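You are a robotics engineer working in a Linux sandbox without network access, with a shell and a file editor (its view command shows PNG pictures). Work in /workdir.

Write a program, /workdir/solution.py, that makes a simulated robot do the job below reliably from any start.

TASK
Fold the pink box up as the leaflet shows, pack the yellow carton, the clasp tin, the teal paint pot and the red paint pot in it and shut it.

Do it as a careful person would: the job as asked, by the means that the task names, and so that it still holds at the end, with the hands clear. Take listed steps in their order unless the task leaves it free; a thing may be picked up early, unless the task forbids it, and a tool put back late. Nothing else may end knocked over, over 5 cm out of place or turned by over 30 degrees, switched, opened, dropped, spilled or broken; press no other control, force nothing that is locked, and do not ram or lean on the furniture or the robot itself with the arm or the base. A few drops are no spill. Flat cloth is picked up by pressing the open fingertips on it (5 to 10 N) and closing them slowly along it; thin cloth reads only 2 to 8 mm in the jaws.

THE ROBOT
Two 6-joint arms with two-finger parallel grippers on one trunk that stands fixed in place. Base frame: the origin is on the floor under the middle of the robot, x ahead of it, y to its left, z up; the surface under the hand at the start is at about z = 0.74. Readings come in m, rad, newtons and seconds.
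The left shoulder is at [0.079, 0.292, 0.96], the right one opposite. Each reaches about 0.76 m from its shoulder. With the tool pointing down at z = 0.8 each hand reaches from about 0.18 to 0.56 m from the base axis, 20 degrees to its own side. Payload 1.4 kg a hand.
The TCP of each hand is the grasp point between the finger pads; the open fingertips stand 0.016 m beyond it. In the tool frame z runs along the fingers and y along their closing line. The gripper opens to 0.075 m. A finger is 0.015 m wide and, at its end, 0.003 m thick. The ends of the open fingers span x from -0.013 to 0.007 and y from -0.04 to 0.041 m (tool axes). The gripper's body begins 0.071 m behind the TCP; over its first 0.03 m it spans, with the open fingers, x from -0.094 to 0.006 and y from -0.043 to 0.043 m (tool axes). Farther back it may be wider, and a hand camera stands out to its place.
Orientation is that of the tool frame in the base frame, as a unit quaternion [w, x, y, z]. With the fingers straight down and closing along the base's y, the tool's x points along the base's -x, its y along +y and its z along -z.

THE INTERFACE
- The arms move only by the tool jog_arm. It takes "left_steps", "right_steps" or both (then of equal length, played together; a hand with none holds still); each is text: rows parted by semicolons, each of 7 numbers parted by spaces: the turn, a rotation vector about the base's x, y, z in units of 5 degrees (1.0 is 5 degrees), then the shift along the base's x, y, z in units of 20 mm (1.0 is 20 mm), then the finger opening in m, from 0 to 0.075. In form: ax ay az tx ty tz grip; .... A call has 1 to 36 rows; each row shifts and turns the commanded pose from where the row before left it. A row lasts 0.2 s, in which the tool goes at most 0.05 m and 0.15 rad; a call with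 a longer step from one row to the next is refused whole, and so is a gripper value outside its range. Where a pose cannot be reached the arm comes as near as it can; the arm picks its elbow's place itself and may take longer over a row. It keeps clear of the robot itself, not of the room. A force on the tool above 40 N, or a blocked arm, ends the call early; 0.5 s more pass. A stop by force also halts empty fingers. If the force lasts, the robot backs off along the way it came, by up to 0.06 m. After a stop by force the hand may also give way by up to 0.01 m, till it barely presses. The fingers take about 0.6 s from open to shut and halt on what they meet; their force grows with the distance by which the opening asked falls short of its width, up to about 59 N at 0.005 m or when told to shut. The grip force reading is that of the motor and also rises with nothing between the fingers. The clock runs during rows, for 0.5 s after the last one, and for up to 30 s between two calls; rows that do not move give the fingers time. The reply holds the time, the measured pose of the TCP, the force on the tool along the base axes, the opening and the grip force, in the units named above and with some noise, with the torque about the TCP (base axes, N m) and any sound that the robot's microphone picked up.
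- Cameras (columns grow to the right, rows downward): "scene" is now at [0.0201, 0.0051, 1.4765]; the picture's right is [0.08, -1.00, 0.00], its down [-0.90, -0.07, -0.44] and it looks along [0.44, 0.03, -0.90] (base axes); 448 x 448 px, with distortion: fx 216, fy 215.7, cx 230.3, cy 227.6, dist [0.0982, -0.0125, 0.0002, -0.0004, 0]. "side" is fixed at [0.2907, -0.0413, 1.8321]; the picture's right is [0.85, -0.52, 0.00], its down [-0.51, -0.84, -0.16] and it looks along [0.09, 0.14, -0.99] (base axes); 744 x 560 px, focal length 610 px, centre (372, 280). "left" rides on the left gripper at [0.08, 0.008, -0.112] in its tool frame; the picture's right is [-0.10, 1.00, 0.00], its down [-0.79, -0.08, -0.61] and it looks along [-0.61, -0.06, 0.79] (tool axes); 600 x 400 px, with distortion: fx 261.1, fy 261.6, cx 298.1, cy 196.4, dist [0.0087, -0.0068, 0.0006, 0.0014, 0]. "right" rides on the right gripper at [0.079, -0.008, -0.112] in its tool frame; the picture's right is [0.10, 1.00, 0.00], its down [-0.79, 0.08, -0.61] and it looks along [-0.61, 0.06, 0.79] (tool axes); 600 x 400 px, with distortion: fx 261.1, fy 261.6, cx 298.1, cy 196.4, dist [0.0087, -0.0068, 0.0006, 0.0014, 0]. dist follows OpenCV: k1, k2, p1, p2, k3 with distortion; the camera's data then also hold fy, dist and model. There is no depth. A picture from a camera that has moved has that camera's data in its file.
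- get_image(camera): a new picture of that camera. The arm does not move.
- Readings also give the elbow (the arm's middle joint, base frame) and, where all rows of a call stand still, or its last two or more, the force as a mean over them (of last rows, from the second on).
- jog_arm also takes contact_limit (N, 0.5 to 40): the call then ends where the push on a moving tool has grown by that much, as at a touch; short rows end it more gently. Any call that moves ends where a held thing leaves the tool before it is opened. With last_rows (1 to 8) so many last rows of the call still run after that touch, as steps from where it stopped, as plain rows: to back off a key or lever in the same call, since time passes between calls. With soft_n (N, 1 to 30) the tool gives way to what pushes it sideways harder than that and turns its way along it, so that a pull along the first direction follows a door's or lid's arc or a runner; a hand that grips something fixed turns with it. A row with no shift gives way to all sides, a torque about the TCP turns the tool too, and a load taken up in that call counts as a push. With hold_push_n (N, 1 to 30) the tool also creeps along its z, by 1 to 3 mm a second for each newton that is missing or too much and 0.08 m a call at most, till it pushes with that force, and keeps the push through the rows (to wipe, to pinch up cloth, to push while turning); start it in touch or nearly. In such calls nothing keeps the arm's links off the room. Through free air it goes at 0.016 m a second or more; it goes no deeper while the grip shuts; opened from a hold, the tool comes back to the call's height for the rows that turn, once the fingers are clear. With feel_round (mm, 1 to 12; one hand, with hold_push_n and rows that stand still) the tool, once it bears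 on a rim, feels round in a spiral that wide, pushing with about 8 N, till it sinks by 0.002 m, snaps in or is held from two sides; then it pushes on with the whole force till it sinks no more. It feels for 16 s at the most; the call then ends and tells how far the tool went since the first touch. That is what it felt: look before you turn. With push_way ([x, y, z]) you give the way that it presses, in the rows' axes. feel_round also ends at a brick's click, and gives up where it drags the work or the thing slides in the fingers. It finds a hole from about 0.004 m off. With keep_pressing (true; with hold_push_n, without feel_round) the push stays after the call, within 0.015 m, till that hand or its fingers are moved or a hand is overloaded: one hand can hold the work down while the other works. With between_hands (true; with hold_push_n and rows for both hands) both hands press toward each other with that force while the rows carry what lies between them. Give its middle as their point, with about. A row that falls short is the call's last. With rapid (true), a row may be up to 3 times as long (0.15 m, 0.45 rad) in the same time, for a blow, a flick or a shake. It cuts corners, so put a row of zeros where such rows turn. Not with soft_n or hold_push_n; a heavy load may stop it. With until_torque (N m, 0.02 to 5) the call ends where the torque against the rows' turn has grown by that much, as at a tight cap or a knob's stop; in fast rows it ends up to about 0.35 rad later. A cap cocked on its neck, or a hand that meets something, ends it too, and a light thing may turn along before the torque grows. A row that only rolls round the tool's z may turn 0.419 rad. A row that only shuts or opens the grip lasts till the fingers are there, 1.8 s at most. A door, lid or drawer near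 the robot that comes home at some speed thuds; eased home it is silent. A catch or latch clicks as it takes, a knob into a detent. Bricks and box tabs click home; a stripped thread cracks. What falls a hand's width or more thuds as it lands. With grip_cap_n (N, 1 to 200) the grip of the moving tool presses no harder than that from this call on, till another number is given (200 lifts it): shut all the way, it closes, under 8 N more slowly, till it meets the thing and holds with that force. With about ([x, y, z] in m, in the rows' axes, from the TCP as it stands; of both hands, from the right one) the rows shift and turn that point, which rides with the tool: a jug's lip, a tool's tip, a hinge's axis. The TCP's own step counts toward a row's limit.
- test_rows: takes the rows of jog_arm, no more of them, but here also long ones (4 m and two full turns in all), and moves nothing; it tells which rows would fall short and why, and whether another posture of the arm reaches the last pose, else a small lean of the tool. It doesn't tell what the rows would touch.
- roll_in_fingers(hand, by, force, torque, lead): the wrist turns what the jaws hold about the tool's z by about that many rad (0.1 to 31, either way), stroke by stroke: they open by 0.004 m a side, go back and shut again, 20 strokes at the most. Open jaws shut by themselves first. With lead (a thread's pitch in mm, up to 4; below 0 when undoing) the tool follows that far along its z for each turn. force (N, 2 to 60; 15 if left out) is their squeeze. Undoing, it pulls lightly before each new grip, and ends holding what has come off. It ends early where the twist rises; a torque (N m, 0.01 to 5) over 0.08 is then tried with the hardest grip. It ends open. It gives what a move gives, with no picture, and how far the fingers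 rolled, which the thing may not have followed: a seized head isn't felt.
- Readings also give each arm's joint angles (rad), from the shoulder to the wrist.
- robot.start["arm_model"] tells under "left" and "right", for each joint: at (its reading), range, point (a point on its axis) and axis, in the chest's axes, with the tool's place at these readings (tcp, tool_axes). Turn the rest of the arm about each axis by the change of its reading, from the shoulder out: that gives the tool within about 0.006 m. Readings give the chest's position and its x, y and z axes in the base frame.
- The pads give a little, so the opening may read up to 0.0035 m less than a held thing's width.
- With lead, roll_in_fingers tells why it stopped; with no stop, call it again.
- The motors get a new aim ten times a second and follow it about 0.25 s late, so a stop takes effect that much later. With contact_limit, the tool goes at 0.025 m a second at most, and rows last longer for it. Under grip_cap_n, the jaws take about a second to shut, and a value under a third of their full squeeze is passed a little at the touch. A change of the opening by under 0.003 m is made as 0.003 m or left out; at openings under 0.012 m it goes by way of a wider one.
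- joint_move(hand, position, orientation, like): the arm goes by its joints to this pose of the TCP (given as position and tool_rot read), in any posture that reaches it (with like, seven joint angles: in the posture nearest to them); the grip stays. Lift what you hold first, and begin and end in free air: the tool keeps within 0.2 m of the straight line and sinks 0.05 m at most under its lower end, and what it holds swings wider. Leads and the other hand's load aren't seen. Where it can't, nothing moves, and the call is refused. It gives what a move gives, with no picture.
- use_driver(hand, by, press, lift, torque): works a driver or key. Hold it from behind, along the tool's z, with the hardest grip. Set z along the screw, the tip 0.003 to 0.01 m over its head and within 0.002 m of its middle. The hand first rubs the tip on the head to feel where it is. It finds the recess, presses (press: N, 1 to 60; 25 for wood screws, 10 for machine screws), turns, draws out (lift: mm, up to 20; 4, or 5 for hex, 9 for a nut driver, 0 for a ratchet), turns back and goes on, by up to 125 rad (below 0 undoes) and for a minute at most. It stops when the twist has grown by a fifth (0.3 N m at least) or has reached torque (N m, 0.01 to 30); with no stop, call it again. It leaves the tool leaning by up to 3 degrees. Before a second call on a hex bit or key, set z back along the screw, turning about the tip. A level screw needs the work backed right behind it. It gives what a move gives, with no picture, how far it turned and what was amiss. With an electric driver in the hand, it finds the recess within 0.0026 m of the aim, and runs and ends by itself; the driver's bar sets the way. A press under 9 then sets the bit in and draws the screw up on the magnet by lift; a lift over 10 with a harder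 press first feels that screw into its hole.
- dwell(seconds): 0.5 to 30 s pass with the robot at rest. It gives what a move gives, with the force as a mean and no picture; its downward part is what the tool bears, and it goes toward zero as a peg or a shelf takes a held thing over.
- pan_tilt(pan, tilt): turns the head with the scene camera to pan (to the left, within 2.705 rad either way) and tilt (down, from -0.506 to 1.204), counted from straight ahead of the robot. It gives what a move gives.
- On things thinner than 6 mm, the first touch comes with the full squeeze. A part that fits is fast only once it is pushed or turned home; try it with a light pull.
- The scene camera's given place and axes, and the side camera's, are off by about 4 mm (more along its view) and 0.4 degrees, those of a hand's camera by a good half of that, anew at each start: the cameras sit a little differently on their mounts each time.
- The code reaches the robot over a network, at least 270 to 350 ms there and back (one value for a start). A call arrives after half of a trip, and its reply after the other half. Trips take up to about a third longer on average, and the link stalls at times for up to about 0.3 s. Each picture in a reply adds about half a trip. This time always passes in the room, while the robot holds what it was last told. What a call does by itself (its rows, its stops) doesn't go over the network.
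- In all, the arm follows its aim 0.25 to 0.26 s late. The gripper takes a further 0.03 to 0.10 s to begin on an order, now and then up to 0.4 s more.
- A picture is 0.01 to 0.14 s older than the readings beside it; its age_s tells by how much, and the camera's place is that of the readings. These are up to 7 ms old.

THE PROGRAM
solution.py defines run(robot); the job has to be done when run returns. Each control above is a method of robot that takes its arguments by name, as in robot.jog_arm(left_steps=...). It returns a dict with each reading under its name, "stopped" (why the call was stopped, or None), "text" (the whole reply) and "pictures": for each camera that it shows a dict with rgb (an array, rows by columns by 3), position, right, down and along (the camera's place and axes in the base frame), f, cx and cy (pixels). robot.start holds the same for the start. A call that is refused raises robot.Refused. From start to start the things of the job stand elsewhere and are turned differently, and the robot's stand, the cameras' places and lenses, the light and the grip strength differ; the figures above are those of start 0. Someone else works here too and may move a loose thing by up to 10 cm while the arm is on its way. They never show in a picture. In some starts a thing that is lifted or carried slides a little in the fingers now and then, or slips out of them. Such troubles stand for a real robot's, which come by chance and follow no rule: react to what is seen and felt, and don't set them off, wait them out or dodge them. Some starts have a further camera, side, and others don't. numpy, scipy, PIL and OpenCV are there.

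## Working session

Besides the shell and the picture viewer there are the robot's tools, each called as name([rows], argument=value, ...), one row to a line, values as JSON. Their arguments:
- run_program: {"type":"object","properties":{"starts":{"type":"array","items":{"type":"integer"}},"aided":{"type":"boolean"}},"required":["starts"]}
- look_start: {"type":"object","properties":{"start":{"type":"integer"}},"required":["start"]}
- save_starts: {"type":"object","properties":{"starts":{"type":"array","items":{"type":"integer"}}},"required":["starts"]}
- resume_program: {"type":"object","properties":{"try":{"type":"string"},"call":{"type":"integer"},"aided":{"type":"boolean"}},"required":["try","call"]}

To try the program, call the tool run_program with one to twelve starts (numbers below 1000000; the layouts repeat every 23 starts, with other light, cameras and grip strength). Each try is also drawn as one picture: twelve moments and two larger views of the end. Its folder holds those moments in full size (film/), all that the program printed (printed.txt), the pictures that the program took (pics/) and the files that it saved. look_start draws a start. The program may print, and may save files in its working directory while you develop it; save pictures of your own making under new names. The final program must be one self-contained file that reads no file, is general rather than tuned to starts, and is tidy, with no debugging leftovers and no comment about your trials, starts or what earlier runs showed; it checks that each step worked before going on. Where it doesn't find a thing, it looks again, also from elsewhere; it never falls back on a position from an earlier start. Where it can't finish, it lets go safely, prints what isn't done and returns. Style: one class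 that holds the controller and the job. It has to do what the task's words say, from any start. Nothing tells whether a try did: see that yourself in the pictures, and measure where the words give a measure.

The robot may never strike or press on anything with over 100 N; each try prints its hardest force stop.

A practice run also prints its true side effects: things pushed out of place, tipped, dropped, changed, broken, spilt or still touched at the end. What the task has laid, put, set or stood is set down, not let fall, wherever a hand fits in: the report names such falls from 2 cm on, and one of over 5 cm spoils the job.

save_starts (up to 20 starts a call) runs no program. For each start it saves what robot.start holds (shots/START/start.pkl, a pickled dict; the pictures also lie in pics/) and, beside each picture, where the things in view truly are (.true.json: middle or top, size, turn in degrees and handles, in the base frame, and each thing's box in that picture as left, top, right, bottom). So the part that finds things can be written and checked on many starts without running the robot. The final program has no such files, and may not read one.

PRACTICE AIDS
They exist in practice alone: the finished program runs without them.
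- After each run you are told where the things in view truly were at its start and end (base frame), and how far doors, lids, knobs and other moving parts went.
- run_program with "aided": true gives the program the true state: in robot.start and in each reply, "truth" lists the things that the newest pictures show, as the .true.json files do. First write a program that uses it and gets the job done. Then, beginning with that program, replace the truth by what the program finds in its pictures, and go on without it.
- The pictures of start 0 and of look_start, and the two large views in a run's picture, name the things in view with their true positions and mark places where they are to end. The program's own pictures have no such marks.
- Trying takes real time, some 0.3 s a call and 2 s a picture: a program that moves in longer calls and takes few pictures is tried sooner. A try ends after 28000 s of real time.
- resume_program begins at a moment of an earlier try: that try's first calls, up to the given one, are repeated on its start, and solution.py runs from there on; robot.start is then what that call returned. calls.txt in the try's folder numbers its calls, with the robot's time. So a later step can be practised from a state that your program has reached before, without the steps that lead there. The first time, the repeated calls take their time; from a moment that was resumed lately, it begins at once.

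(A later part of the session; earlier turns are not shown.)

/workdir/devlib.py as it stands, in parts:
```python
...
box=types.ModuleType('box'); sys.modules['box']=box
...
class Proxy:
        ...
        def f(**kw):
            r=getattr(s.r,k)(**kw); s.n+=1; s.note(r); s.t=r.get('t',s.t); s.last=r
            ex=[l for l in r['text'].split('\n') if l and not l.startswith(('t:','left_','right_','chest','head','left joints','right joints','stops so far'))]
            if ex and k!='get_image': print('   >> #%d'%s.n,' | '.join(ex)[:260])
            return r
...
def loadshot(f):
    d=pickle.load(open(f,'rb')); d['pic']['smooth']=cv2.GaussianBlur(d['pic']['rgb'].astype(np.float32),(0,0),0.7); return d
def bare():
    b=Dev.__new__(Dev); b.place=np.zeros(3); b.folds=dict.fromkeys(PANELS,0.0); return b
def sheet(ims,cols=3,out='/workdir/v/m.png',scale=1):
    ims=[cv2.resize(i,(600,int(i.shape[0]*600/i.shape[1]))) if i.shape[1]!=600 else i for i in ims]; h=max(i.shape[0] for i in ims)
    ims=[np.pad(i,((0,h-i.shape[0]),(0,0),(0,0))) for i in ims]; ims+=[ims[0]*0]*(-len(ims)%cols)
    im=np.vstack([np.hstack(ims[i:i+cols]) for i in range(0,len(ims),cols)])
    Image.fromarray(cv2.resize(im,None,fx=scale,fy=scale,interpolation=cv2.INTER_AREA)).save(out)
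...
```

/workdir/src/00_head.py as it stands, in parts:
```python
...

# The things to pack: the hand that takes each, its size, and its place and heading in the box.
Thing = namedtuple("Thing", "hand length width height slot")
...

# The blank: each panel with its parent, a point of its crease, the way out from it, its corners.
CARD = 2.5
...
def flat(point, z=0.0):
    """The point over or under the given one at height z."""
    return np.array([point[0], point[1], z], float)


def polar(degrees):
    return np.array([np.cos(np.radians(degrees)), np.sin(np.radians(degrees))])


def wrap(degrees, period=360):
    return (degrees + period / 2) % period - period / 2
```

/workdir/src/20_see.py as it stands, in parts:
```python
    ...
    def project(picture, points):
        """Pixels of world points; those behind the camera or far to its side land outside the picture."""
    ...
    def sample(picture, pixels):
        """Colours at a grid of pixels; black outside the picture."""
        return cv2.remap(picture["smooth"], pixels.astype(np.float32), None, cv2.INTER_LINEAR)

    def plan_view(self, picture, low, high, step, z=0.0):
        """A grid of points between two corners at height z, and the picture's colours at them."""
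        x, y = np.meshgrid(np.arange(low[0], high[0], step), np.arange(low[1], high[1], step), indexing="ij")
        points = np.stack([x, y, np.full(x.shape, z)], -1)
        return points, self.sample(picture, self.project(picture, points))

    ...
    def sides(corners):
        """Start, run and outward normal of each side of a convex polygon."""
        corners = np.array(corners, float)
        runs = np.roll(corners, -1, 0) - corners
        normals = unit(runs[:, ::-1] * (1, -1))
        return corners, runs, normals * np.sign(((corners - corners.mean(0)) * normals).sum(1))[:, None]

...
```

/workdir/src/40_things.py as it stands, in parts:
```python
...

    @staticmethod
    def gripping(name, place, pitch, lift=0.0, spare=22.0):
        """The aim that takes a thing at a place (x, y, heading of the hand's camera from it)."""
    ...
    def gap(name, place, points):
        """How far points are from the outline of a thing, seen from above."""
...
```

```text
truly, at the start (base frame, m): pink box middle [0.491, -0.089, 0.741], turned -29.0 degrees; yellow carton middle [0.289, -0.225, 0.753], turned 3.0 degrees; pink box inside top [0.492, -0.088, 0.743], turned -29.0 degrees; clasp tin middle [0.264, -0.104, 0.751], turned -89.0 degrees; teal paint pot middle [0.383, 0.337, 0.756], turned -53.0 degrees; red paint pot middle [0.405, 0.197, 0.756], turned -18.0 degrees; pink box left front ear middle [0.349, -0.12, 0.741], turned to -0.0 degrees (shut 90.0, open 0.0); pink box left side middle [0.396, -0.036, 0.741], turned to 0.0 degrees (shut 90.0, open 0.0); pink box left back ear middle [0.442, 0.046, 0.741], turned to 0.0 degrees (shut 90.0, open 0.0); pink box left lid wing middle [0.497, 0.121, 0.741], turned to 0.0 degrees (shut 90.0, open 0.0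); pink box wall top middle [0.432, -0.194, 0.741], turned to -0.0 degrees (shut 90.0, open 0.0); pink box front wall middle [0.445, -0.171, 0.741], turned to -0.0 degrees (shut 90.0, open 0.0); pink box inner wall middle [0.419, -0.216, 0.741], turned to 0.0 degrees (shut 90.0, open 0.0); stepped side panel middle [0.45, 0.432, 0.854], turned -90.0 degrees; green clay dish middle [0.24, 0.426, 0.751], turned -90.0 degrees; price tag middle [0.325, 0.47, 0.765], turned -90.0 degrees
truly, at the end (base frame, m): pink box middle [0.491, -0.089, 0.741], turned -29.0 degrees; yellow carton middle [0.289, -0.222, 0.753], turned 3.0 degrees; pink box inside top [0.492, -0.088, 0.743], turned -29.0 degrees; clasp tin middle [0.269, -0.105, 0.751], turned -90.0 degrees; teal paint pot middle [0.383, 0.338, 0.756], turned -53.0 degrees; red paint pot middle [0.406, 0.201, 0.756], turned -17.0 degrees; green clay dish middle [0.24, 0.426, 0.751], turned -90.0 degrees; stepped side panel middle [0.45, 0.432, 0.854], turned -90.0 degrees; price tag middle [0.325, 0.47, 0.765], turned -90.0 degrees; pink box inner wall middle [0.419, -0.216, 0.741], turned to 0.0 degrees (shut 90.0, open 0.0); pink box left front ear middle [0.349, -0.12, 0.741], turned to -0.0 degrees (shut 90.0, open 0.0); card holder middle [0.325, 0.47, 0.747], turned -90.0 degrees; pink box wall top middle [0.432, -0.194, 0.741], turned to -0.0 degrees (shut 90.0, open 0.0); stepped side panel middle [0.45, 0.508, 0.854], turned -90.0 degrees; pink box front wall middle [0.445, -0.171, 0.741], turned to -0.0 degrees (shut 90.0, open 0.0); pink clay dish middle [0.24, 0.514, 0.751], turned -90.0 degrees
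truly, parts that move: pink box left front ear turns from 90 (shut) to 0 (open) degrees: -0 at the start, -0 to -0 on the way, -0 at the end; pink box left side turns from 90 (shut) to 0 (open) degrees: 0 at the start, 0 to 0 on the way, 0 at the end; pink box left back ear turns from 90 (shut) to 0 (open) degrees: 0 at the start, 0 to 0 on the way, 0 at the end; pink box left lid wing turns from 90 (shut) to 0 (open) degrees: 0 at the start, 0 to 0 on the way, 0 at the end; pink box wall top turns from 90 (shut) to 0 (open) degrees: -0 at the start, -0 to -0 on the way, -0 at the end; pink box front wall turns from 90 (shut) to 0 (open) degrees: -0 at the start, -0 to -0 on the way, -0 at the end; pink box inner wall turns from 90 (shut) to 0 (open) degrees: 0 at the start, 0 to 0 on the way, 0 at the end; pink box back wall turns from 90 (shut) to 0 (open) degrees: -0 at the start, -0 to -0 on the way, -0 at the end
== MARK cal call 40 t76  | 491 -89 1 y-29 t0
RESULT blank 0.87 281 [-4.6 -6.  -0.2] sights 16 err [-5.2 -3.2 -0.3] | yello p9 True w47.3 mv -0 -3 | clasp p18 True w48.7 mv -0 5 | teal  p18 True w32.9 mv -0 -1 | red p p18 True w33.2 mv 0 -4

start 39: the program ran to its end; ended at 138 s after 81 calls; force stops 0; side effects: none; picture: runs/047_start39/film.png
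truly, at the start (base frame, m): pink box middle [0.513, 0.008, 0.741], turned 89.0 degrees; yellow carton middle [0.27, -0.183, 0.753], turned -33.0 degrees; pink box inside top [0.511, 0.008, 0.743], turned 89.0 degrees; clasp tin middle [0.379, -0.196, 0.751], turned -104.0 degrees; teal paint pot middle [0.504, 0.25, 0.756], turned -113.0 degrees; red paint pot middle [0.344, 0.213, 0.756], turned 101.0 degrees; pink box left lid wing middle [0.326, -0.089, 0.742], turned to 0.0 degrees (shut 90.0, open 0.0); pink box left back ear middle [0.418, -0.1, 0.742], turned to 0.0 degrees (shut 90.0, open 0.0); pink box lid middle [0.33, 0.01, 0.742], turned to -0.0 degrees (shut 90.0, open 0.0); pink box lid flap middle [0.245, 0.011, 0.741], turned to 0.0 degrees (shut 90.0, open 0.0); pink box back wall middle [0.419, 0.009, 0.742], turned to 0.0 degrees (shut 90.0, open 0.0); pink box right lid wing middle [0.328, 0.109, 0.742], turned to 0.0 degrees (shut 90.0, open 0.0); pink box left side middle [0.512, -0.101, 0.741], turned to 0.0 degrees (shut 90.0, open 0.0); pink box right back ear middle [0.421, 0.118, 0.741], turned to 0.0 degrees (shut 90.0, open 0.0); pink box right side middle [0.514, 0.117, 0.741], turned to -0.0 degrees (shut 90.0, open 0.0); pink box left front ear middle [0.609, -0.102, 0.741], turned to -0.0 degrees (shut 90.0, open 0.0)
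truly, at the end (base frame, m): pink box middle [0.513, 0.008, 0.741], turned 89.0 degrees; yellow carton middle [0.27, -0.184, 0.753], turned -33.0 degrees; pink box inside top [0.511, 0.008, 0.743], turned 89.0 degrees; clasp tin middle [0.379, -0.195, 0.751], turned -104.0 degrees; teal paint pot middle [0.504, 0.245, 0.756], turned -113.0 degrees; red paint pot middle [0.343, 0.21, 0.756], turned 100.0 degrees; green clay dish middle [0.24, 0.426, 0.751], turned -90.0 degrees; stepped side panel middle [0.45, 0.432, 0.854], turned -90.0 degrees; price tag middle [0.325, 0.47, 0.765], turned -90.0 degrees; pink box right lid wing middle [0.328, 0.109, 0.742], turned to 0.0 degrees (shut 90.0, open 0.0); card holder middle [0.325, 0.47, 0.747], turned -90.0 degrees; pink box left lid wing middle [0.326, -0.089, 0.742], turned to 0.0 degrees (shut 90.0, open 0.0); stepped side panel middle [0.45, 0.508, 0.854], turned -90.0 degrees; pink clay dish middle [0.24, 0.514, 0.751], turned -90.0 degrees; pink box right back ear middle [0.421, 0.118, 0.741], turned to 0.0 degrees (shut 90.0, open 0.0); pink box left back ear middle [0.418, -0.1, 0.742], turned to 0.0 degrees (shut 90.0, open 0.0)
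truly, parts that move: pink box left lid wing turns from 90 (shut) to 0 (open) degrees: 0 at the start, 0 to 0 on the way, 0 at the end; pink box left back ear turns from 90 (shut) to 0 (open) degrees: 0 at the start, 0 to 0 on the way, 0 at the end; pink box lid turns from 90 (shut) to 0 (open) degrees: -0 at the start, -0 to -0 on the way, -0 at the end; pink box lid flap turns from 90 (shut) to 0 (open) degrees: 0 at the start, 0 to 0 on the way, 0 at the end; pink box back wall turns from 90 (shut) to 0 (open) degrees: 0 at the start, 0 to 0 on the way, 0 at the end; pink box right lid wing turns from 90 (shut) to 0 (open) degrees: 0 at the start, 0 to 0 on the way, 0 at the end; pink box left side turns from 90 (shut) to 0 (open) degrees: 0 at the start, 0 to 0 on the way, 0 at the end; pink box right back ear turns from 90 (shut) to 0 (open) degrees: 0 at the start, 0 to 0 on the way, 0 at the end
== MARK cal call 40 t79  | 513 8 1 y89 t0
RESULT blank 0.87 285 [0.8 5.3 0.8] sights 16 err [1.1 3.2 0.5] | yello p0 True w47.6 mv -1 1 | clasp p18 True w48.8 mv -0 -1 | teal  p18 True w33.2 mv -1 5 | red p p18 True w32.8 mv -0 3

start 41: the program ran to its end; ended at 147 s after 87 calls; force stops 0; side effects: none; picture: runs/047_start41/film.png
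truly, at the start (base frame, m): pink box middle [0.414, -0.018, 0.741], turned -88.0 degrees; yellow carton middle [0.413, -0.213, 0.753], turned -147.0 degrees; pink box inside top [0.415, -0.018, 0.743], turned -88.0 degrees; clasp tin middle [0.691, -0.198, 0.751], turned -95.0 degrees; teal paint pot middle [0.573, 0.161, 0.756], turned 174.0 degrees; red paint pot middle [0.39, 0.242, 0.756], turned -135.0 degrees; pink box left front ear middle [0.314, 0.088, 0.741], turned to -0.0 degrees (shut 90.0, open 0.0); pink box left side middle [0.411, 0.091, 0.741], turned to 0.0 degrees (shut 90.0, open 0.0); pink box front wall middle [0.319, -0.021, 0.741], turned to -0.0 degrees (shut 90.0, open 0.0); pink box wall top middle [0.294, -0.022, 0.741], turned to -0.0 degrees (shut 90.0, open 0.0); pink box inner wall middle [0.268, -0.023, 0.741], turned to -0.0 degrees (shut 90.0, open 0.0); pink box left back ear middle [0.504, 0.093, 0.741], turned to 0.0 degrees (shut 90.0, open 0.0); pink box back wall middle [0.508, -0.016, 0.741], turned to -0.0 degrees (shut 90.0, open 0.0); folded t-shirt middle [0.45, -0.563, 0.771], turned -89.0 degrees; pink box right front ear middle [0.32, -0.13, 0.741], turned to -0.0 degrees (shut 90.0, open 0.0); folded t-shirt middle [0.441, -0.56, 0.75], turned -91.0 degrees
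truly, at the end (base frame, m): pink box middle [0.414, -0.018, 0.741], turned -88.0 degrees; yellow carton middle [0.414, -0.215, 0.753], turned -148.0 degrees; pink box inside top [0.415, -0.018, 0.743], turned -88.0 degrees; clasp tin middle [0.692, -0.2, 0.751], turned -95.0 degrees; teal paint pot middle [0.575, 0.159, 0.756], turned 174.0 degrees; red paint pot middle [0.39, 0.241, 0.756], turned -134.0 degrees; green clay dish middle [0.34, 0.426, 0.751], turned -90.0 degrees; pink box right front ear middle [0.32, -0.13, 0.741], turned to -0.0 degrees (shut 90.0, open 0.0); pink box left front ear middle [0.314, 0.088, 0.741], turned to -0.0 degrees (shut 90.0, open 0.0); pink box right side middle [0.417, -0.127, 0.741], turned to 0.0 degrees (shut 90.0, open 0.0); price tag middle [0.425, 0.47, 0.765], turned -90.0 degrees; pink clay dish middle [0.34, 0.514, 0.751], turned -90.0 degrees; pink box left side middle [0.411, 0.091, 0.741], turned to 0.0 degrees (shut 90.0, open 0.0); pink box inner wall middle [0.268, -0.023, 0.741], turned to -0.0 degrees (shut 90.0, open 0.0); card holder middle [0.425, 0.47, 0.747], turned -90.0 degrees; pink box wall top middle [0.294, -0.022, 0.741], turned to -0.0 degrees (shut 90.0, open 0.0)
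truly, parts that move: pink box left front ear turns from 90 (shut) to 0 (open) degrees: -0 at the start, -0 to -0 on the way, -0 at the end; pink box left side turns from 90 (shut) to 0 (open) degrees: 0 at the start, 0 to 0 on the way, 0 at the end; pink box front wall turns from 90 (shut) to 0 (open) degrees: -0 at the start, -0 to -0 on the way, -0 at the end; pink box wall top turns from 90 (shut) to 0 (open) degrees: -0 at the start, -0 to -0 on the way, -0 at the end; pink box inner wall turns from 90 (shut) to 0 (open) degrees: -0 at the start, -0 to -0 on the way, -0 at the end; pink box left back ear turns from 90 (shut) to 0 (open) degrees: 0 at the start, 0 to 0 on the way, 0 at the end; pink box back wall turns from 90 (shut) to 0 (open) degrees: -0 at the start, -0 to -0 on the way, -0 at the end; pink box right front ear turns from 90 (shut) to 0 (open) degrees: -0 at the start, -0 to -0 on the way, -0 at the end
== MARK cal call 40 t78  | 414 -18 1 y-88 t0
RESULT blank 0.74 108 [ 0.9  3.  -0.1] sights 16 err [ 0.3  1.5 -0.3] | yello p18 True w47.4 mv 0 2 | clasp p42 True w48.6 mv -1 2 | teal  p18 True w33.0 mv -3 1 | red p p18 True w33.0 mv -0 1

start 43: the program ran to its end; ended at 140 s after 84 calls; force stops 0; side effects: none; picture: runs/047_start43/film.png
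truly, at the start (base frame, m): pink box middle [0.438, -0.089, 0.741], turned -101.0 degrees; yellow carton middle [0.438, -0.274, 0.753], turned -158.0 degrees; pink box inside top [0.44, -0.089, 0.743], turned -101.0 degrees; clasp tin middle [0.557, -0.315, 0.751], turned -36.0 degrees; teal paint pot middle [0.574, 0.114, 0.756], turned 104.0 degrees; red paint pot middle [0.61, 0.053, 0.756], turned 150.0 degrees; price tag middle [0.425, 0.42, 0.765], turned -90.0 degrees; pink clay dish middle [0.34, 0.464, 0.751], turned -90.0 degrees; card holder middle [0.425, 0.42, 0.747], turned -90.0 degrees; stepped side panel middle [0.55, 0.458, 0.854], turned -90.0 degrees; green clay dish middle [0.34, 0.376, 0.751], turned -90.0 degrees; green cat key ring middle [0.33, 0.587, 0.773], turned -90.0 degrees; blue bear key ring middle [0.39, 0.587, 0.773], turned -90.0 degrees; stepped side panel middle [0.55, 0.382, 0.854], turned -90.0 degrees; folded t-shirt middle [0.45, -0.613, 0.771], turned -89.0 degrees; folded t-shirt middle [0.441, -0.61, 0.75], turned -91.0 degrees
truly, at the end (base frame, m): pink box middle [0.438, -0.089, 0.741], turned -101.0 degrees; yellow carton middle [0.439, -0.276, 0.753], turned -158.0 degrees; pink box inside top [0.44, -0.089, 0.743], turned -101.0 degrees; clasp tin middle [0.558, -0.313, 0.751], turned -36.0 degrees; teal paint pot middle [0.575, 0.113, 0.756], turned 104.0 degrees; red paint pot middle [0.611, 0.054, 0.756], turned 150.0 degrees; green clay dish middle [0.34, 0.376, 0.751], turned -90.0 degrees; pink box right front ear middle [0.323, -0.178, 0.741], turned to -0.0 degrees (shut 90.0, open 0.0); pink box right side middle [0.418, -0.196, 0.741], turned to 0.0 degrees (shut 90.0, open 0.0); price tag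 middle [0.425, 0.42, 0.765], turned -90.0 degrees; pink clay dish middle [0.34, 0.464, 0.751], turned -90.0 degrees; card holder middle [0.425, 0.42, 0.747], turned -90.0 degrees; pink box inner wall middle [0.295, -0.061, 0.741], turned to 0.0 degrees (shut 90.0, open 0.0); pink box wall top middle [0.32, -0.066, 0.741], turned to -0.0 degrees (shut 90.0, open 0.0); pink box front wall middle [0.345, -0.071, 0.741], turned to -0.0 degrees (shut 90.0, open 0.0); stepped side panel middle [0.55, 0.382, 0.854], turned -90.0 degrees
truly, parts that move: pink box right front ear turns from 90 (shut) to 0 (open) degrees: -0 at the start, -0 to -0 on the way, -0 at the end; pink box right side turns from 90 (shut) to 0 (open) degrees: 0 at the start, 0 to 0 on the way, 0 at the end; pink box inner wall turns from 90 (shut) to 0 (open) degrees: 0 at the start, 0 to 0 on the way, 0 at the end; pink box wall top turns from 90 (shut) to 0 (open) degrees: -0 at the start, -0 to -0 on the way, -0 at the end; pink box front wall turns from 90 (shut) to 0 (open) degrees: -0 at the start, -0 to -0 on the way, -0 at the end; pink box left front ear turns from 90 (shut) to 0 (open) degrees: -0 at the start, -0 to -0 on the way, -0 at the end; pink box left side turns from 90 (shut) to 0 (open) degrees: 0 at the start, 0 to 0 on the way, 0 at the end; pink box back wall turns from 90 (shut) to 0 (open) degrees: -0 at the start, -0 to -0 on the way, -0 at the end
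== MARK cal call 40 t77  | 438 -89 1 y-101 t0
RESULT blank 0.89 275 [-4.7  2.4  0.1] sights 16 err [-4.2  1.3  0.4] | yello p18 True w47.4 mv -0 2 | clasp p18 True w48.6 mv -1 -2 | teal  p26 True w33.0 mv -1 1 | red p p34 True w33.3 mv -0 -1

start 44: the program ran to its end; ended at 139 s after 81 calls; force stops 0; side effects: none; picture: runs/047_start44/film.png
truly, at the start (base frame, m): pink box middle [0.36, -0.1, 0.741], turned -54.0 degrees; yellow carton middle [0.644, -0.253, 0.753], turned 62.0 degrees; pink box inside top [0.361, -0.099, 0.743], turned -54.0 degrees; clasp tin middle [0.316, -0.311, 0.751], turned 44.0 degrees; teal paint pot middle [0.26, 0.159, 0.756], turned -152.0 degrees; red paint pot middle [0.509, 0.193, 0.756], turned 75.0 degrees; pink box left side middle [0.296, -0.012, 0.741], turned to 0.0 degrees (shut 90.0, open 0.0); pink box left back ear middle [0.371, 0.043, 0.741], turned to 0.0 degrees (shut 90.0, open 0.0); pink box left front ear middle [0.218, -0.07, 0.741], turned to -0.0 degrees (shut 90.0, open 0.0); pink box left lid wing middle [0.452, 0.089, 0.741], turned to 0.0 degrees (shut 90.0, open 0.0); pink box back wall middle [0.436, -0.045, 0.741], turned to -0.0 degrees (shut 90.0, open 0.0); pink box right front ear middle [0.346, -0.246, 0.741], turned to -0.0 degrees (shut 90.0, open 0.0); pink box front wall middle [0.284, -0.156, 0.741], turned to -0.0 degrees (shut 90.0, open 0.0); pink box wall top middle [0.263, -0.171, 0.741], turned to -0.0 degrees (shut 90.0, open 0.0); pink box inner wall middle [0.243, -0.187, 0.741], turned to -0.0 degrees (shut 90.0, open 0.0); pink box right side middle [0.425, -0.189, 0.741], turned to 0.0 degrees (shut 90.0, open 0.0)
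truly, at the end (base frame, m): pink box middle [0.36, -0.1, 0.741], turned -54.0 degrees; yellow carton middle [0.637, -0.249, 0.753], turned 61.0 degrees; pink box inside top [0.361, -0.099, 0.743], turned -54.0 degrees; clasp tin middle [0.316, -0.311, 0.751], turned 44.0 degrees; teal paint pot middle [0.257, 0.158, 0.756], turned -152.0 degrees; red paint pot middle [0.51, 0.191, 0.756], turned 75.0 degrees; green clay dish middle [0.29, 0.376, 0.751], turned -90.0 degrees; pink box inner wall middle [0.243, -0.187, 0.741], turned to -0.0 degrees (shut 90.0, open 0.0); pink box wall top middle [0.263, -0.171, 0.741], turned to -0.0 degrees (shut 90.0, open 0.0); pink box right front ear middle [0.346, -0.246, 0.741], turned to -0.0 degrees (shut 90.0, open 0.0); pink box front wall middle [0.284, -0.156, 0.741], turned to -0.0 degrees (shut 90.0, open 0.0); price tag middle [0.375, 0.42, 0.765], turned -90.0 degrees; pink clay dish middle [0.29, 0.464, 0.751], turned -90.0 degrees; stepped side panel middle [0.5, 0.382, 0.854], turned -90.0 degrees; card holder middle [0.375, 0.42, 0.747], turned -90.0 degrees; pink box right side middle [0.425, -0.189, 0.741], turned to 0.0 degrees (shut 90.0, open 0.0)
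truly, parts that move: pink box left side turns from 90 (shut) to 0 (open) degrees: 0 at the start, 0 to 0 on the way, 0 at the end; pink box left back ear turns from 90 (shut) to 0 (open) degrees: 0 at the start, 0 to 0 on the way, 0 at the end; pink box left front ear turns from 90 (shut) to 0 (open) degrees: -0 at the start, -0 to -0 on the way, -0 at the end; pink box left lid wing turns from 90 (shut) to 0 (open) degrees: 0 at the start, 0 to 0 on the way, 0 at the end; pink box back wall turns from 90 (shut) to 0 (open) degrees: -0 at the start, -0 to -0 on the way, -0 at the end; pink box right front ear turns from 90 (shut) to 0 (open) degrees: -0 at the start, -0 to -0 on the way, -0 at the end; pink box front wall turns from 90 (shut) to 0 (open) degrees: -0 at the start, -0 to -0 on the way, -0 at the end; pink box wall top turns from 90 (shut) to 0 (open) degrees: -0 at the start, -0 to -0 on the way, -0 at the end
== MARK cal call 40 t76  | 360 -100 1 y-54 t0
RESULT blank 0.87 265 [ 4.7 -1.8  0.6] sights 16 err [ 4.5 -1.1  0.1] | yello p50 True w47.4 mv -0 -8 | clasp p18 True w48.6 mv 0 0 | teal  p18 True w33.3 mv 1 3 | red p p18 True w33.0 mv -1 2

start 38: the program ran to its end; ended at 142 s after 84 calls; force stops 0; side effects: none; picture: runs/047_start38/film.png
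truly, at the start (base frame, m): pink box middle [0.356, 0.11, 0.741], turned -94.0 degrees; yellow carton middle [0.363, -0.108, 0.753], turned -73.0 degrees; pink box inside top [0.358, 0.11, 0.743], turned -94.0 degrees; clasp tin middle [0.483, -0.098, 0.751], turned 139.0 degrees; teal paint pot middle [0.345, 0.351, 0.756], turned -112.0 degrees; red paint pot middle [0.409, 0.407, 0.756], turned -28.0 degrees; folded t-shirt middle [0.4, -0.463, 0.771], turned -89.0 degrees; pink box left front ear middle [0.266, 0.225, 0.741], turned to -0.0 degrees (shut 90.0, open 0.0); pink box left side middle [0.363, 0.219, 0.741], turned to 0.0 degrees (shut 90.0, open 0.0); folded t-shirt middle [0.391, -0.46, 0.75], turned -91.0 degrees; pink box front wall middle [0.262, 0.116, 0.741], turned to -0.0 degrees (shut 90.0, open 0.0); pink box left back ear middle [0.456, 0.213, 0.741], turned to 0.0 degrees (shut 90.0, open 0.0); pink box wall top middle [0.236, 0.118, 0.741], turned to -0.0 degrees (shut 90.0, open 0.0); pink box inner wall middle [0.211, 0.119, 0.741], turned to -0.0 degrees (shut 90.0, open 0.0); pink box back wall middle [0.45, 0.104, 0.741], turned to -0.0 degrees (shut 90.0, open 0.0); pink box left lid wing middle [0.548, 0.197, 0.741], turned to 0.0 degrees (shut 90.0, open 0.0)
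truly, at the end (base frame, m): pink box middle [0.356, 0.11, 0.741], turned -94.0 degrees; yellow carton middle [0.36, -0.109, 0.753], turned -73.0 degrees; pink box inside top [0.358, 0.11, 0.743], turned -94.0 degrees; clasp tin middle [0.482, -0.095, 0.751], turned 139.0 degrees; teal paint pot middle [0.345, 0.351, 0.756], turned -112.0 degrees; red paint pot middle [0.409, 0.405, 0.756], turned -28.0 degrees; pink box left front ear middle [0.266, 0.225, 0.741], turned to -0.0 degrees (shut 90.0, open 0.0); pink box left side middle [0.363, 0.219, 0.741], turned to 0.0 degrees (shut 90.0, open 0.0); pink box wall top middle [0.236, 0.118, 0.741], turned to -0.0 degrees (shut 90.0, open 0.0); pink box inner wall middle [0.211, 0.119, 0.741], turned to -0.0 degrees (shut 90.0, open 0.0); pink box front wall middle [0.262, 0.116, 0.741], turned to -0.0 degrees (shut 90.0, open 0.0); folded t-shirt middle [0.4, -0.463, 0.771], turned -89.0 degrees; pink box left back ear middle [0.456, 0.213, 0.741], turned to 0.0 degrees (shut 90.0, open 0.0); folded t-shirt middle [0.391, -0.46, 0.75], turned -91.0 degrees; green clay dish middle [0.29, 0.526, 0.751], turned -90.0 degrees; pink box back wall middle [0.45, 0.104, 0.741], turned to -0.0 degrees (shut 90.0, open 0.0)
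truly, parts that move: pink box left front ear turns from 90 (shut) to 0 (open) degrees: -0 at the start, -0 to -0 on the way, -0 at the end; pink box left side turns from 90 (shut) to 0 (open) degrees: 0 at the start, 0 to 0 on the way, 0 at the end; pink box front wall turns from 90 (shut) to 0 (open) degrees: -0 at the start, -0 to -0 on the way, -0 at the end; pink box left back ear turns from 90 (shut) to 0 (open) degrees: 0 at the start, 0 to 0 on the way, 0 at the end; pink box wall top turns from 90 (shut) to 0 (open) degrees: -0 at the start, -0 to -0 on the way, -0 at the end; pink box inner wall turns from 90 (shut) to 0 (open) degrees: -0 at the start, -0 to -0 on the way, -0 at the end; pink box back wall turns from 90 (shut) to 0 (open) degrees: -0 at the start, -0 to -0 on the way, -0 at the end; pink box left lid wing turns from 90 (shut) to 0 (open) degrees: 0 at the start, 0 to 0 on the way, 0 at the end
== MARK cal call 40 t77  | 356 110 1 y-94 t0
RESULT blank 0.87 276 [ 3.8 -2.   0.5] sights 16 err [ 3.6 -0.3  0.5] | yello p18 True w47.4 mv 0 -3 | clasp p18 True w48.5 mv -0 -3 | teal  p18 True w33.1 mv 0 0 | red p p18 True w33.1 mv 1 2
```

```bash
cd /workdir && tail -3 runs/017_start1/printed.txt | cut -c1-300; cat > t_scene.py <<'EOF'
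from devlib import *
b=bare(); ims=[]
for r in sorted(glob.glob('runs/047_*')):
    d=loadshot(sorted(glob.glob(r+'/shot_*.pkl'))[0])
    pts,col=b.plan_view(d['pic'],(130,-650),(850,650),2.5)
    im=np.ascontiguousarray(col[::-1,::-1].clip(0,255).astype(np.uint8)); cv2.putText(im,r[-2:],(5,20),0,0.7,(0,255,0),2); ims.append(im)
im=np.vstack([np.hstack(ims[i:i+3]) for i in range(0,12,3)]); Image.fromarray(im).save('v/m.png')
EOF
python t_scene.py
```

```text
right [-0.3 -0.   0.7  0.8 -1.2 -1.7] [ 5.1 -3.4 -2.   1.   2.2 -3.1] [-0.  -0.1 -0.1]
[1.3 1.  1.6 0.3 0.8 1.2 0.4 0.7 1.4 0.9 2.3 0.7 1.2 0.9 0.6 1.2]
== MARK cal call 38 t76  | 461 35 1 y-91 t0
```

View /workdir/v/m.png

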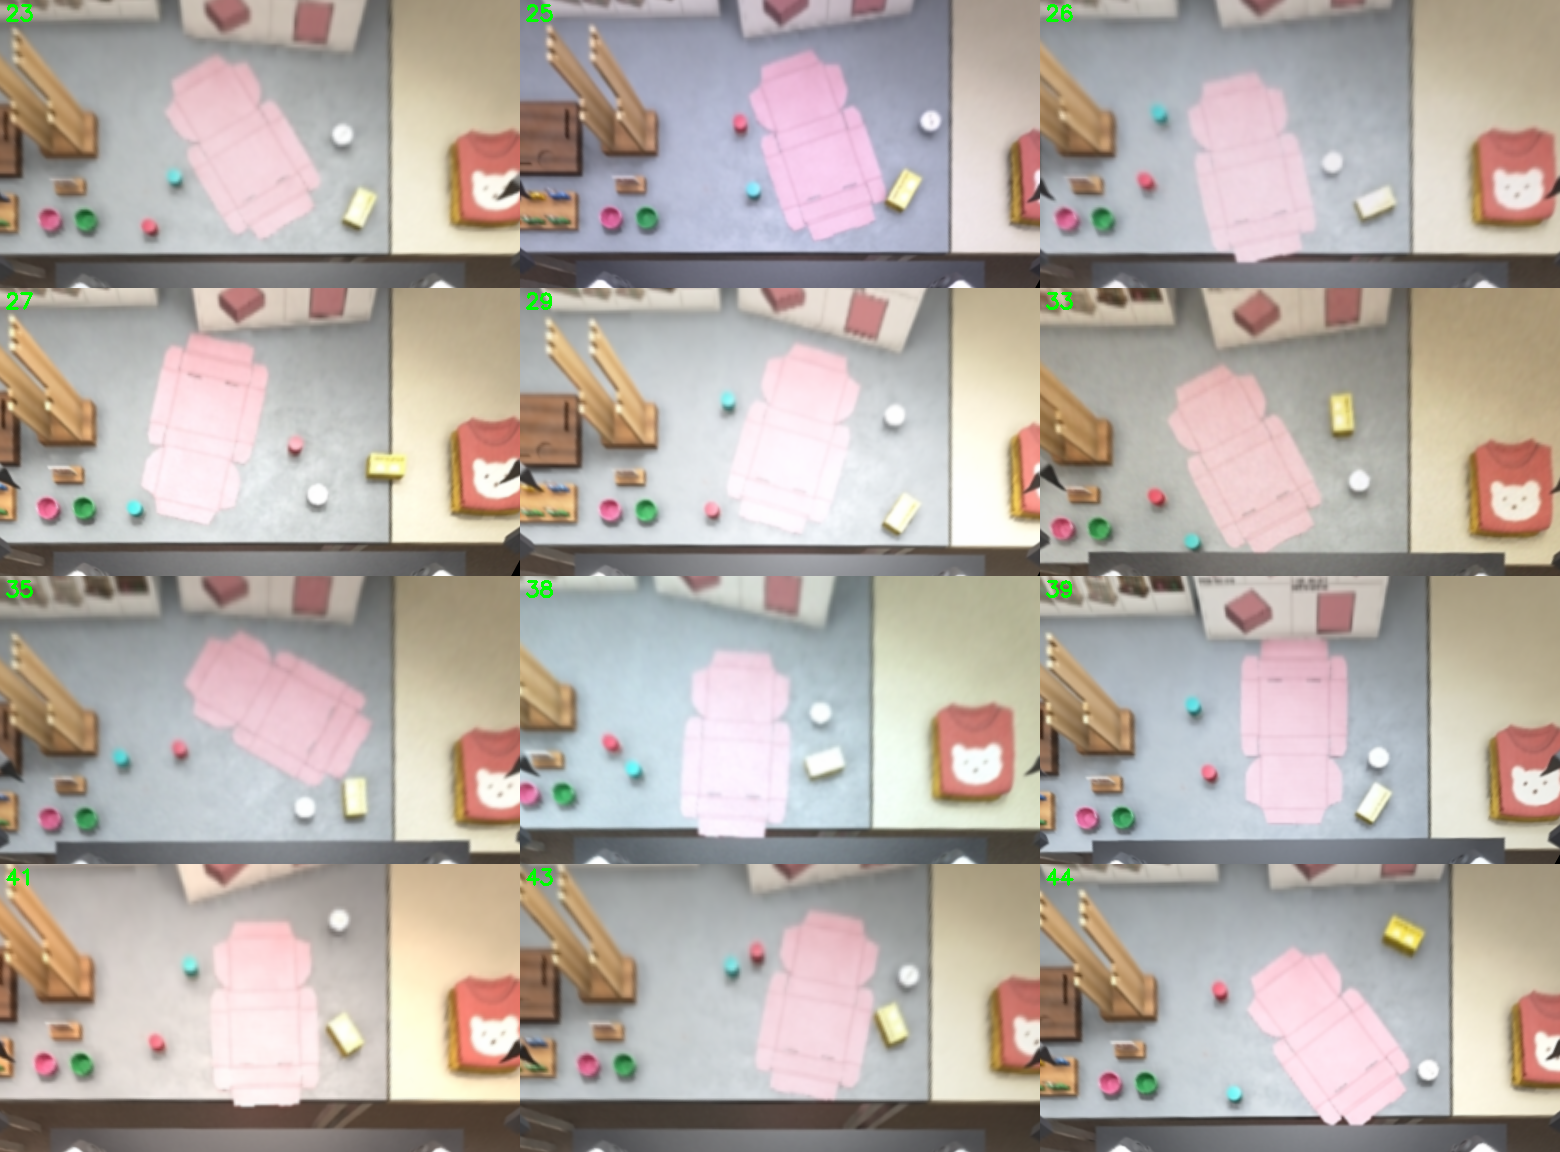

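```bash
cd /workdir && cat > t_hov.py <<'EOF'
from devlib import *
ims=[]
for r in ['047_start26','047_start38','047_start41']:
    fs=[f for f in sorted(glob.glob('runs/'+r+'/shot_*.pkl')) if int(f[-7:-4])>40]
    ims+=[loadshot(f)['pic']['rgb'] for f in (fs[0],fs[4],fs[6],fs[10])]
sheet(ims,4,scale=0.66)
EOF
python t_hov.py
```

```text
(no output)
```

View /workdir/v/m.png

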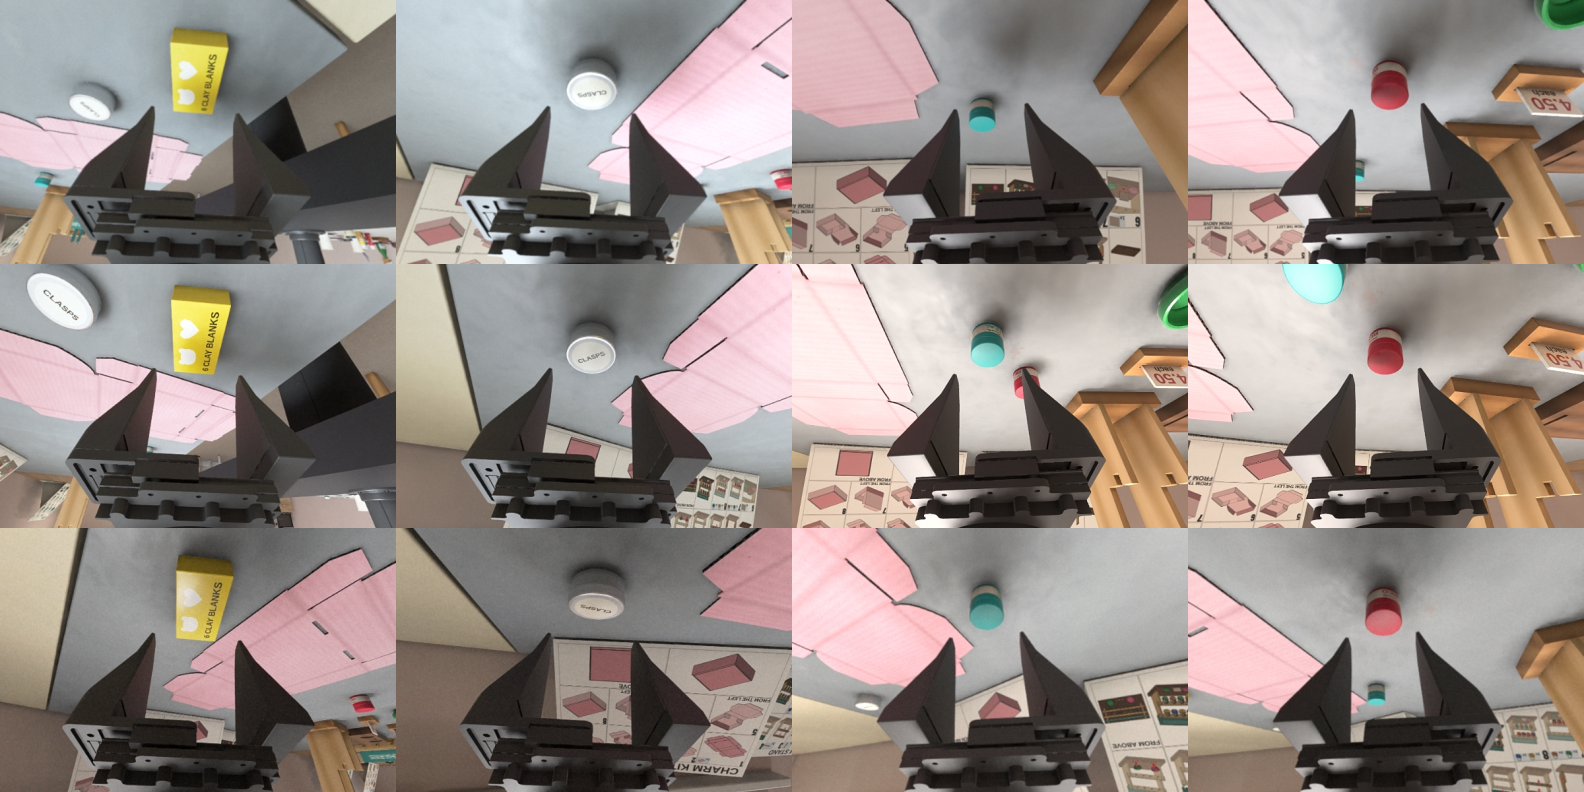

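```bash
cd /workdir && python - <<'EOF'
p='src/00_head.py'; s=open(p).read()
a=s.index('# The things to pack'); b=s.index('# The blank: each')
s=s[:a]+'''# The things to pack: the hand that takes each, its size, the differences of log red, green and blue
# by which it stands out from the table, and its place and heading in the box.
Thing = namedtuple("Thing", "hand length width height tints slot")
THINGS = {
    "yellow carton": Thing("right", 85, 48, 26, [(4, 0, -4), (0, 4, -4)], (24, 22, 0)),
    "clasp tin": Thing("right", 50, 50, 22, [(3, 3, 3)], (-47, 22, 0)),
    "teal paint pot": Thing("left", 34, 34, 32, [(-4, 4, 0), (-4, 0, 4)], (-32, -27, -90)),
    "red paint pot": Thing("left", 34, 34, 32, [(4, -4, 0), (4, 0, -4)], (32, -27, -90)),
}

'''+s[b:]
open(p,'w').write(s)
p='src/40_things.py'; s=open(p).read()
s=s.replace('''    @staticmethod
    def gripping(''','''    def likeness(self, picture, name, places, margin):
        """How clearly the picture shows a thing's edges and its colour at each place (x, y, turn).

        Colours are compared at `margin` to either side of its top rim and of the near part of its foot.
        """
        thing, normals = THINGS[name], polar(np.arange(0, 360, 15)).T
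        rim = normals * thing.width / 2
        if thing.length != thing.width:
            half = np.array([thing.length, thing.width]) / 2
            corners, runs, normals = self.sides(half * [(1, 1), (-1, 1), (-1, -1), (1, -1)])
            rim = np.concatenate([corners + part * runs for part in np.linspace(0.1, 0.9, 6)])
            normals = np.tile(normals, (6, 1))
        cos, sin = polar(places[:, 2:])[..., None]
        rim, normals = (cos * part + sin * part[:, ::-1] * (-1, 1) for part in (rim, normals))
        rim = rim + places[:, None, :2]
        near = ((picture["eye"][:2] - rim) * normals).sum(-1) > 0

        def colours(out, z):
            points = np.dstack([rim + out * normals, np.broadcast_to(z, near.shape)])
            return np.log(self.sample(picture, self.project(picture, points)) + 8)

        def edge(inside, outside):
            step = np.linalg.norm(inside - outside, axis=-1)
            return step / (step + 0.15) * (np.minimum(inside, outside).max(-1) > 2.2)

        top = colours(-margin, thing.height)
        edges = edge(top, colours(margin, thing.height)).mean(1) + 0.5 * (
            near * edge(colours(-margin, 0), colours(margin, 0))).sum(1) / near.sum(1).clip(1)
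        contrast = top - colours(margin + 6, np.where(near, 0, thing.height))
        return edges / 1.5, (contrast @ np.transpose(thing.tints)).min(-1).clip(-1, 1).mean(1)

    def match(self, picture, name, middle, reach, finest):
        """The place within reach of `middle` where a thing shows best, and how well.

        The search goes from coarse steps to `finest` and leaves out the places of the other things.
        """
        def grid(half, step, swing, yaw_step):
            return np.array(list(itertools.product(*(step * np.arange(-(h // step), h // step + 1) for h in half),
                                                   np.arange(-swing, swing + 1, yaw_step) if oblong else [0])))

        oblong, step = THINGS[name].length != THINGS[name].width, 4.0
        places = flat(middle) + grid(np.broadcast_to(reach, 2), 1.5 * step, 80, 20)
        for other, place in self.things.items():
            if other != name:
                places = places[self.gap(other, place, places) > 10]
        while True:
            score = np.concatenate([np.multiply(*self.likeness(picture, name, part, max(step, finest)))
                                    for part in np.array_split(places, len(places) // 20000 + 1)])
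            best = np.argsort(-score)
            if step < 0.6:
                return places[best[0]], score[best[0]]
            step /= 2
            places = (places[best[:int(10 * step), None]] + grid((2 * step,) * 2, step, 4 * step, 2 * step)).reshape(-1, 3)

    @staticmethod
    def gripping(''')
open(p,'w').write(s)
EOF
cat > t_match.py <<'EOF'
from devlib import *
b=bare()
for r in sorted(glob.glob('runs/047_*')):
    d=loadshot(sorted(glob.glob(r+'/shot_*.pkl'))[0]); b.things={}; o=r[-2:]; t0=time.time()
    for k in ['teal paint pot','red paint pot','yellow carton','clasp tin']:
        p,sc=b.match(d['pic'],k,(470,0),(290,500),4.0); b.things[k]=p
        t=d['T'][k]; e=p[:2]-np.array(t['centre'][:2])*1e3
        ed,ti=b.likeness(d['pic'],k,p[None],4.0)
        o+=' | %4.0f %4.0f %3.0f  %.2f %.2f'%(*e,wrap(p[2]-t['yaw'],180) if 'carton' in k else 0,ed[0],ti[0])
    print(o,'%.1fs'%(time.time()-t0))
EOF
python t_match.py
```

```text
23 |    2   -0   0  0.67 1.00 |    2    0   0  0.75 1.00 |    0    2   0  0.72 0.65 |    1   -0   0  0.68 1.00 3.1s
25 |    6    0   0  0.70 1.00 |    8   -0   0  0.73 1.00 |    6   -1   0  0.79 0.97 |    4   -0   0  0.75 1.00 3.2s
26 | -245  140   0  0.71 0.94 |    6    4   0  0.70 1.00 |  176  658  54  0.60 0.68 |    6   -0   0  0.60 1.00 3.1s
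27 |    2    2   0  0.76 1.00 |    2    0   0  0.67 0.89 |    0    0  -2  0.75 1.00 |    1    0   0  0.68 1.00 2.9s
29 |   -6    0   0  0.66 1.00 |   -6    0   0  0.70 0.98 |  211  620  22  0.61 0.66 |   -8    0   0  0.67 1.00 3.0s
33 |   -0    9   0  0.74 1.00 |    3   12   0  0.75 1.00 |    3    3  -2  0.76 0.97 |    6    2   0  0.73 1.00 3.0s
35 |   -4   -2   0  0.68 1.00 |   -2   -4   0  0.69 1.00 |   -4   -5   0  0.68 0.66 |    2   -8   0  0.70 1.00 2.9s
38 |    8    2   0  0.69 1.00 |    8    1   0  0.69 1.00 |  -42 -293 -90  0.59 0.53 |    8   -3   0  0.64 1.00 2.9s
39 |    2    7   0  0.72 1.00 |    2    6   0  0.77 1.00 |  178  614  20  0.63 0.68 |    4    4   0  0.73 1.00 3.0s
41 |    1    6   0  0.67 1.00 |    0    8   0  0.72 1.00 |  136  642 -45  0.61 0.69 |   -2    4   0  0.72 1.00 3.1s
43 | -238  260   0  0.72 0.91 |   -2    2   0  0.69 1.00 |   -4    0   2  0.74 0.78 |   -6    0   0  0.71 1.00 3.2s
44 |    4   -2   0  0.75 1.00 |    6    1   0  0.74 1.00 |   11   -0   0  0.78 1.00 |    8   -2   0  0.73 1.00 3.1s
```

```bash
cd /workdir && cat > t_map.py <<'EOF'
from devlib import *
from scipy import ndimage
b=bare(); ims=[]
for r in sorted(glob.glob('runs/047_*')):
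    d=loadshot(sorted(glob.glob(r+'/shot_*.pkl'))[0])
    pts,col=b.plan_view(d['pic'],(160,-600),(850,600),4.0)
    logs=cv2.GaussianBlur(np.log(col+8),(0,0),0.8)
    g=np.hypot(*np.gradient(logs,axis=(0,1))).max(-1)
    smooth=ndimage.binary_opening(g<0.025,iterations=2)
    lab,n=ndimage.label(smooth); area=np.bincount(lab.ravel()); area[0]=0
    im=col.clip(0,255).astype(np.uint8); im[g>0.025]=(255,0,0); im[g>0.05]=(100,0,0)
    big=(area[lab]>2500); im[big]=im[big]*(0.5,1,0.5)
    im=cv2.resize(np.ascontiguousarray(im[::-1,::-1]),None,fx=1.7,fy=1.7,interpolation=0); cv2.putText(im,r[-2:],(5,20),0,0.7,(0,255,0),2); ims.append(im)
im=np.vstack([np.hstack(ims[i:i+3]) for i in range(0,12,3)]); Image.fromarray(im).save('v/m.png')
EOF
python t_map.py
```

```text
(no output)
```

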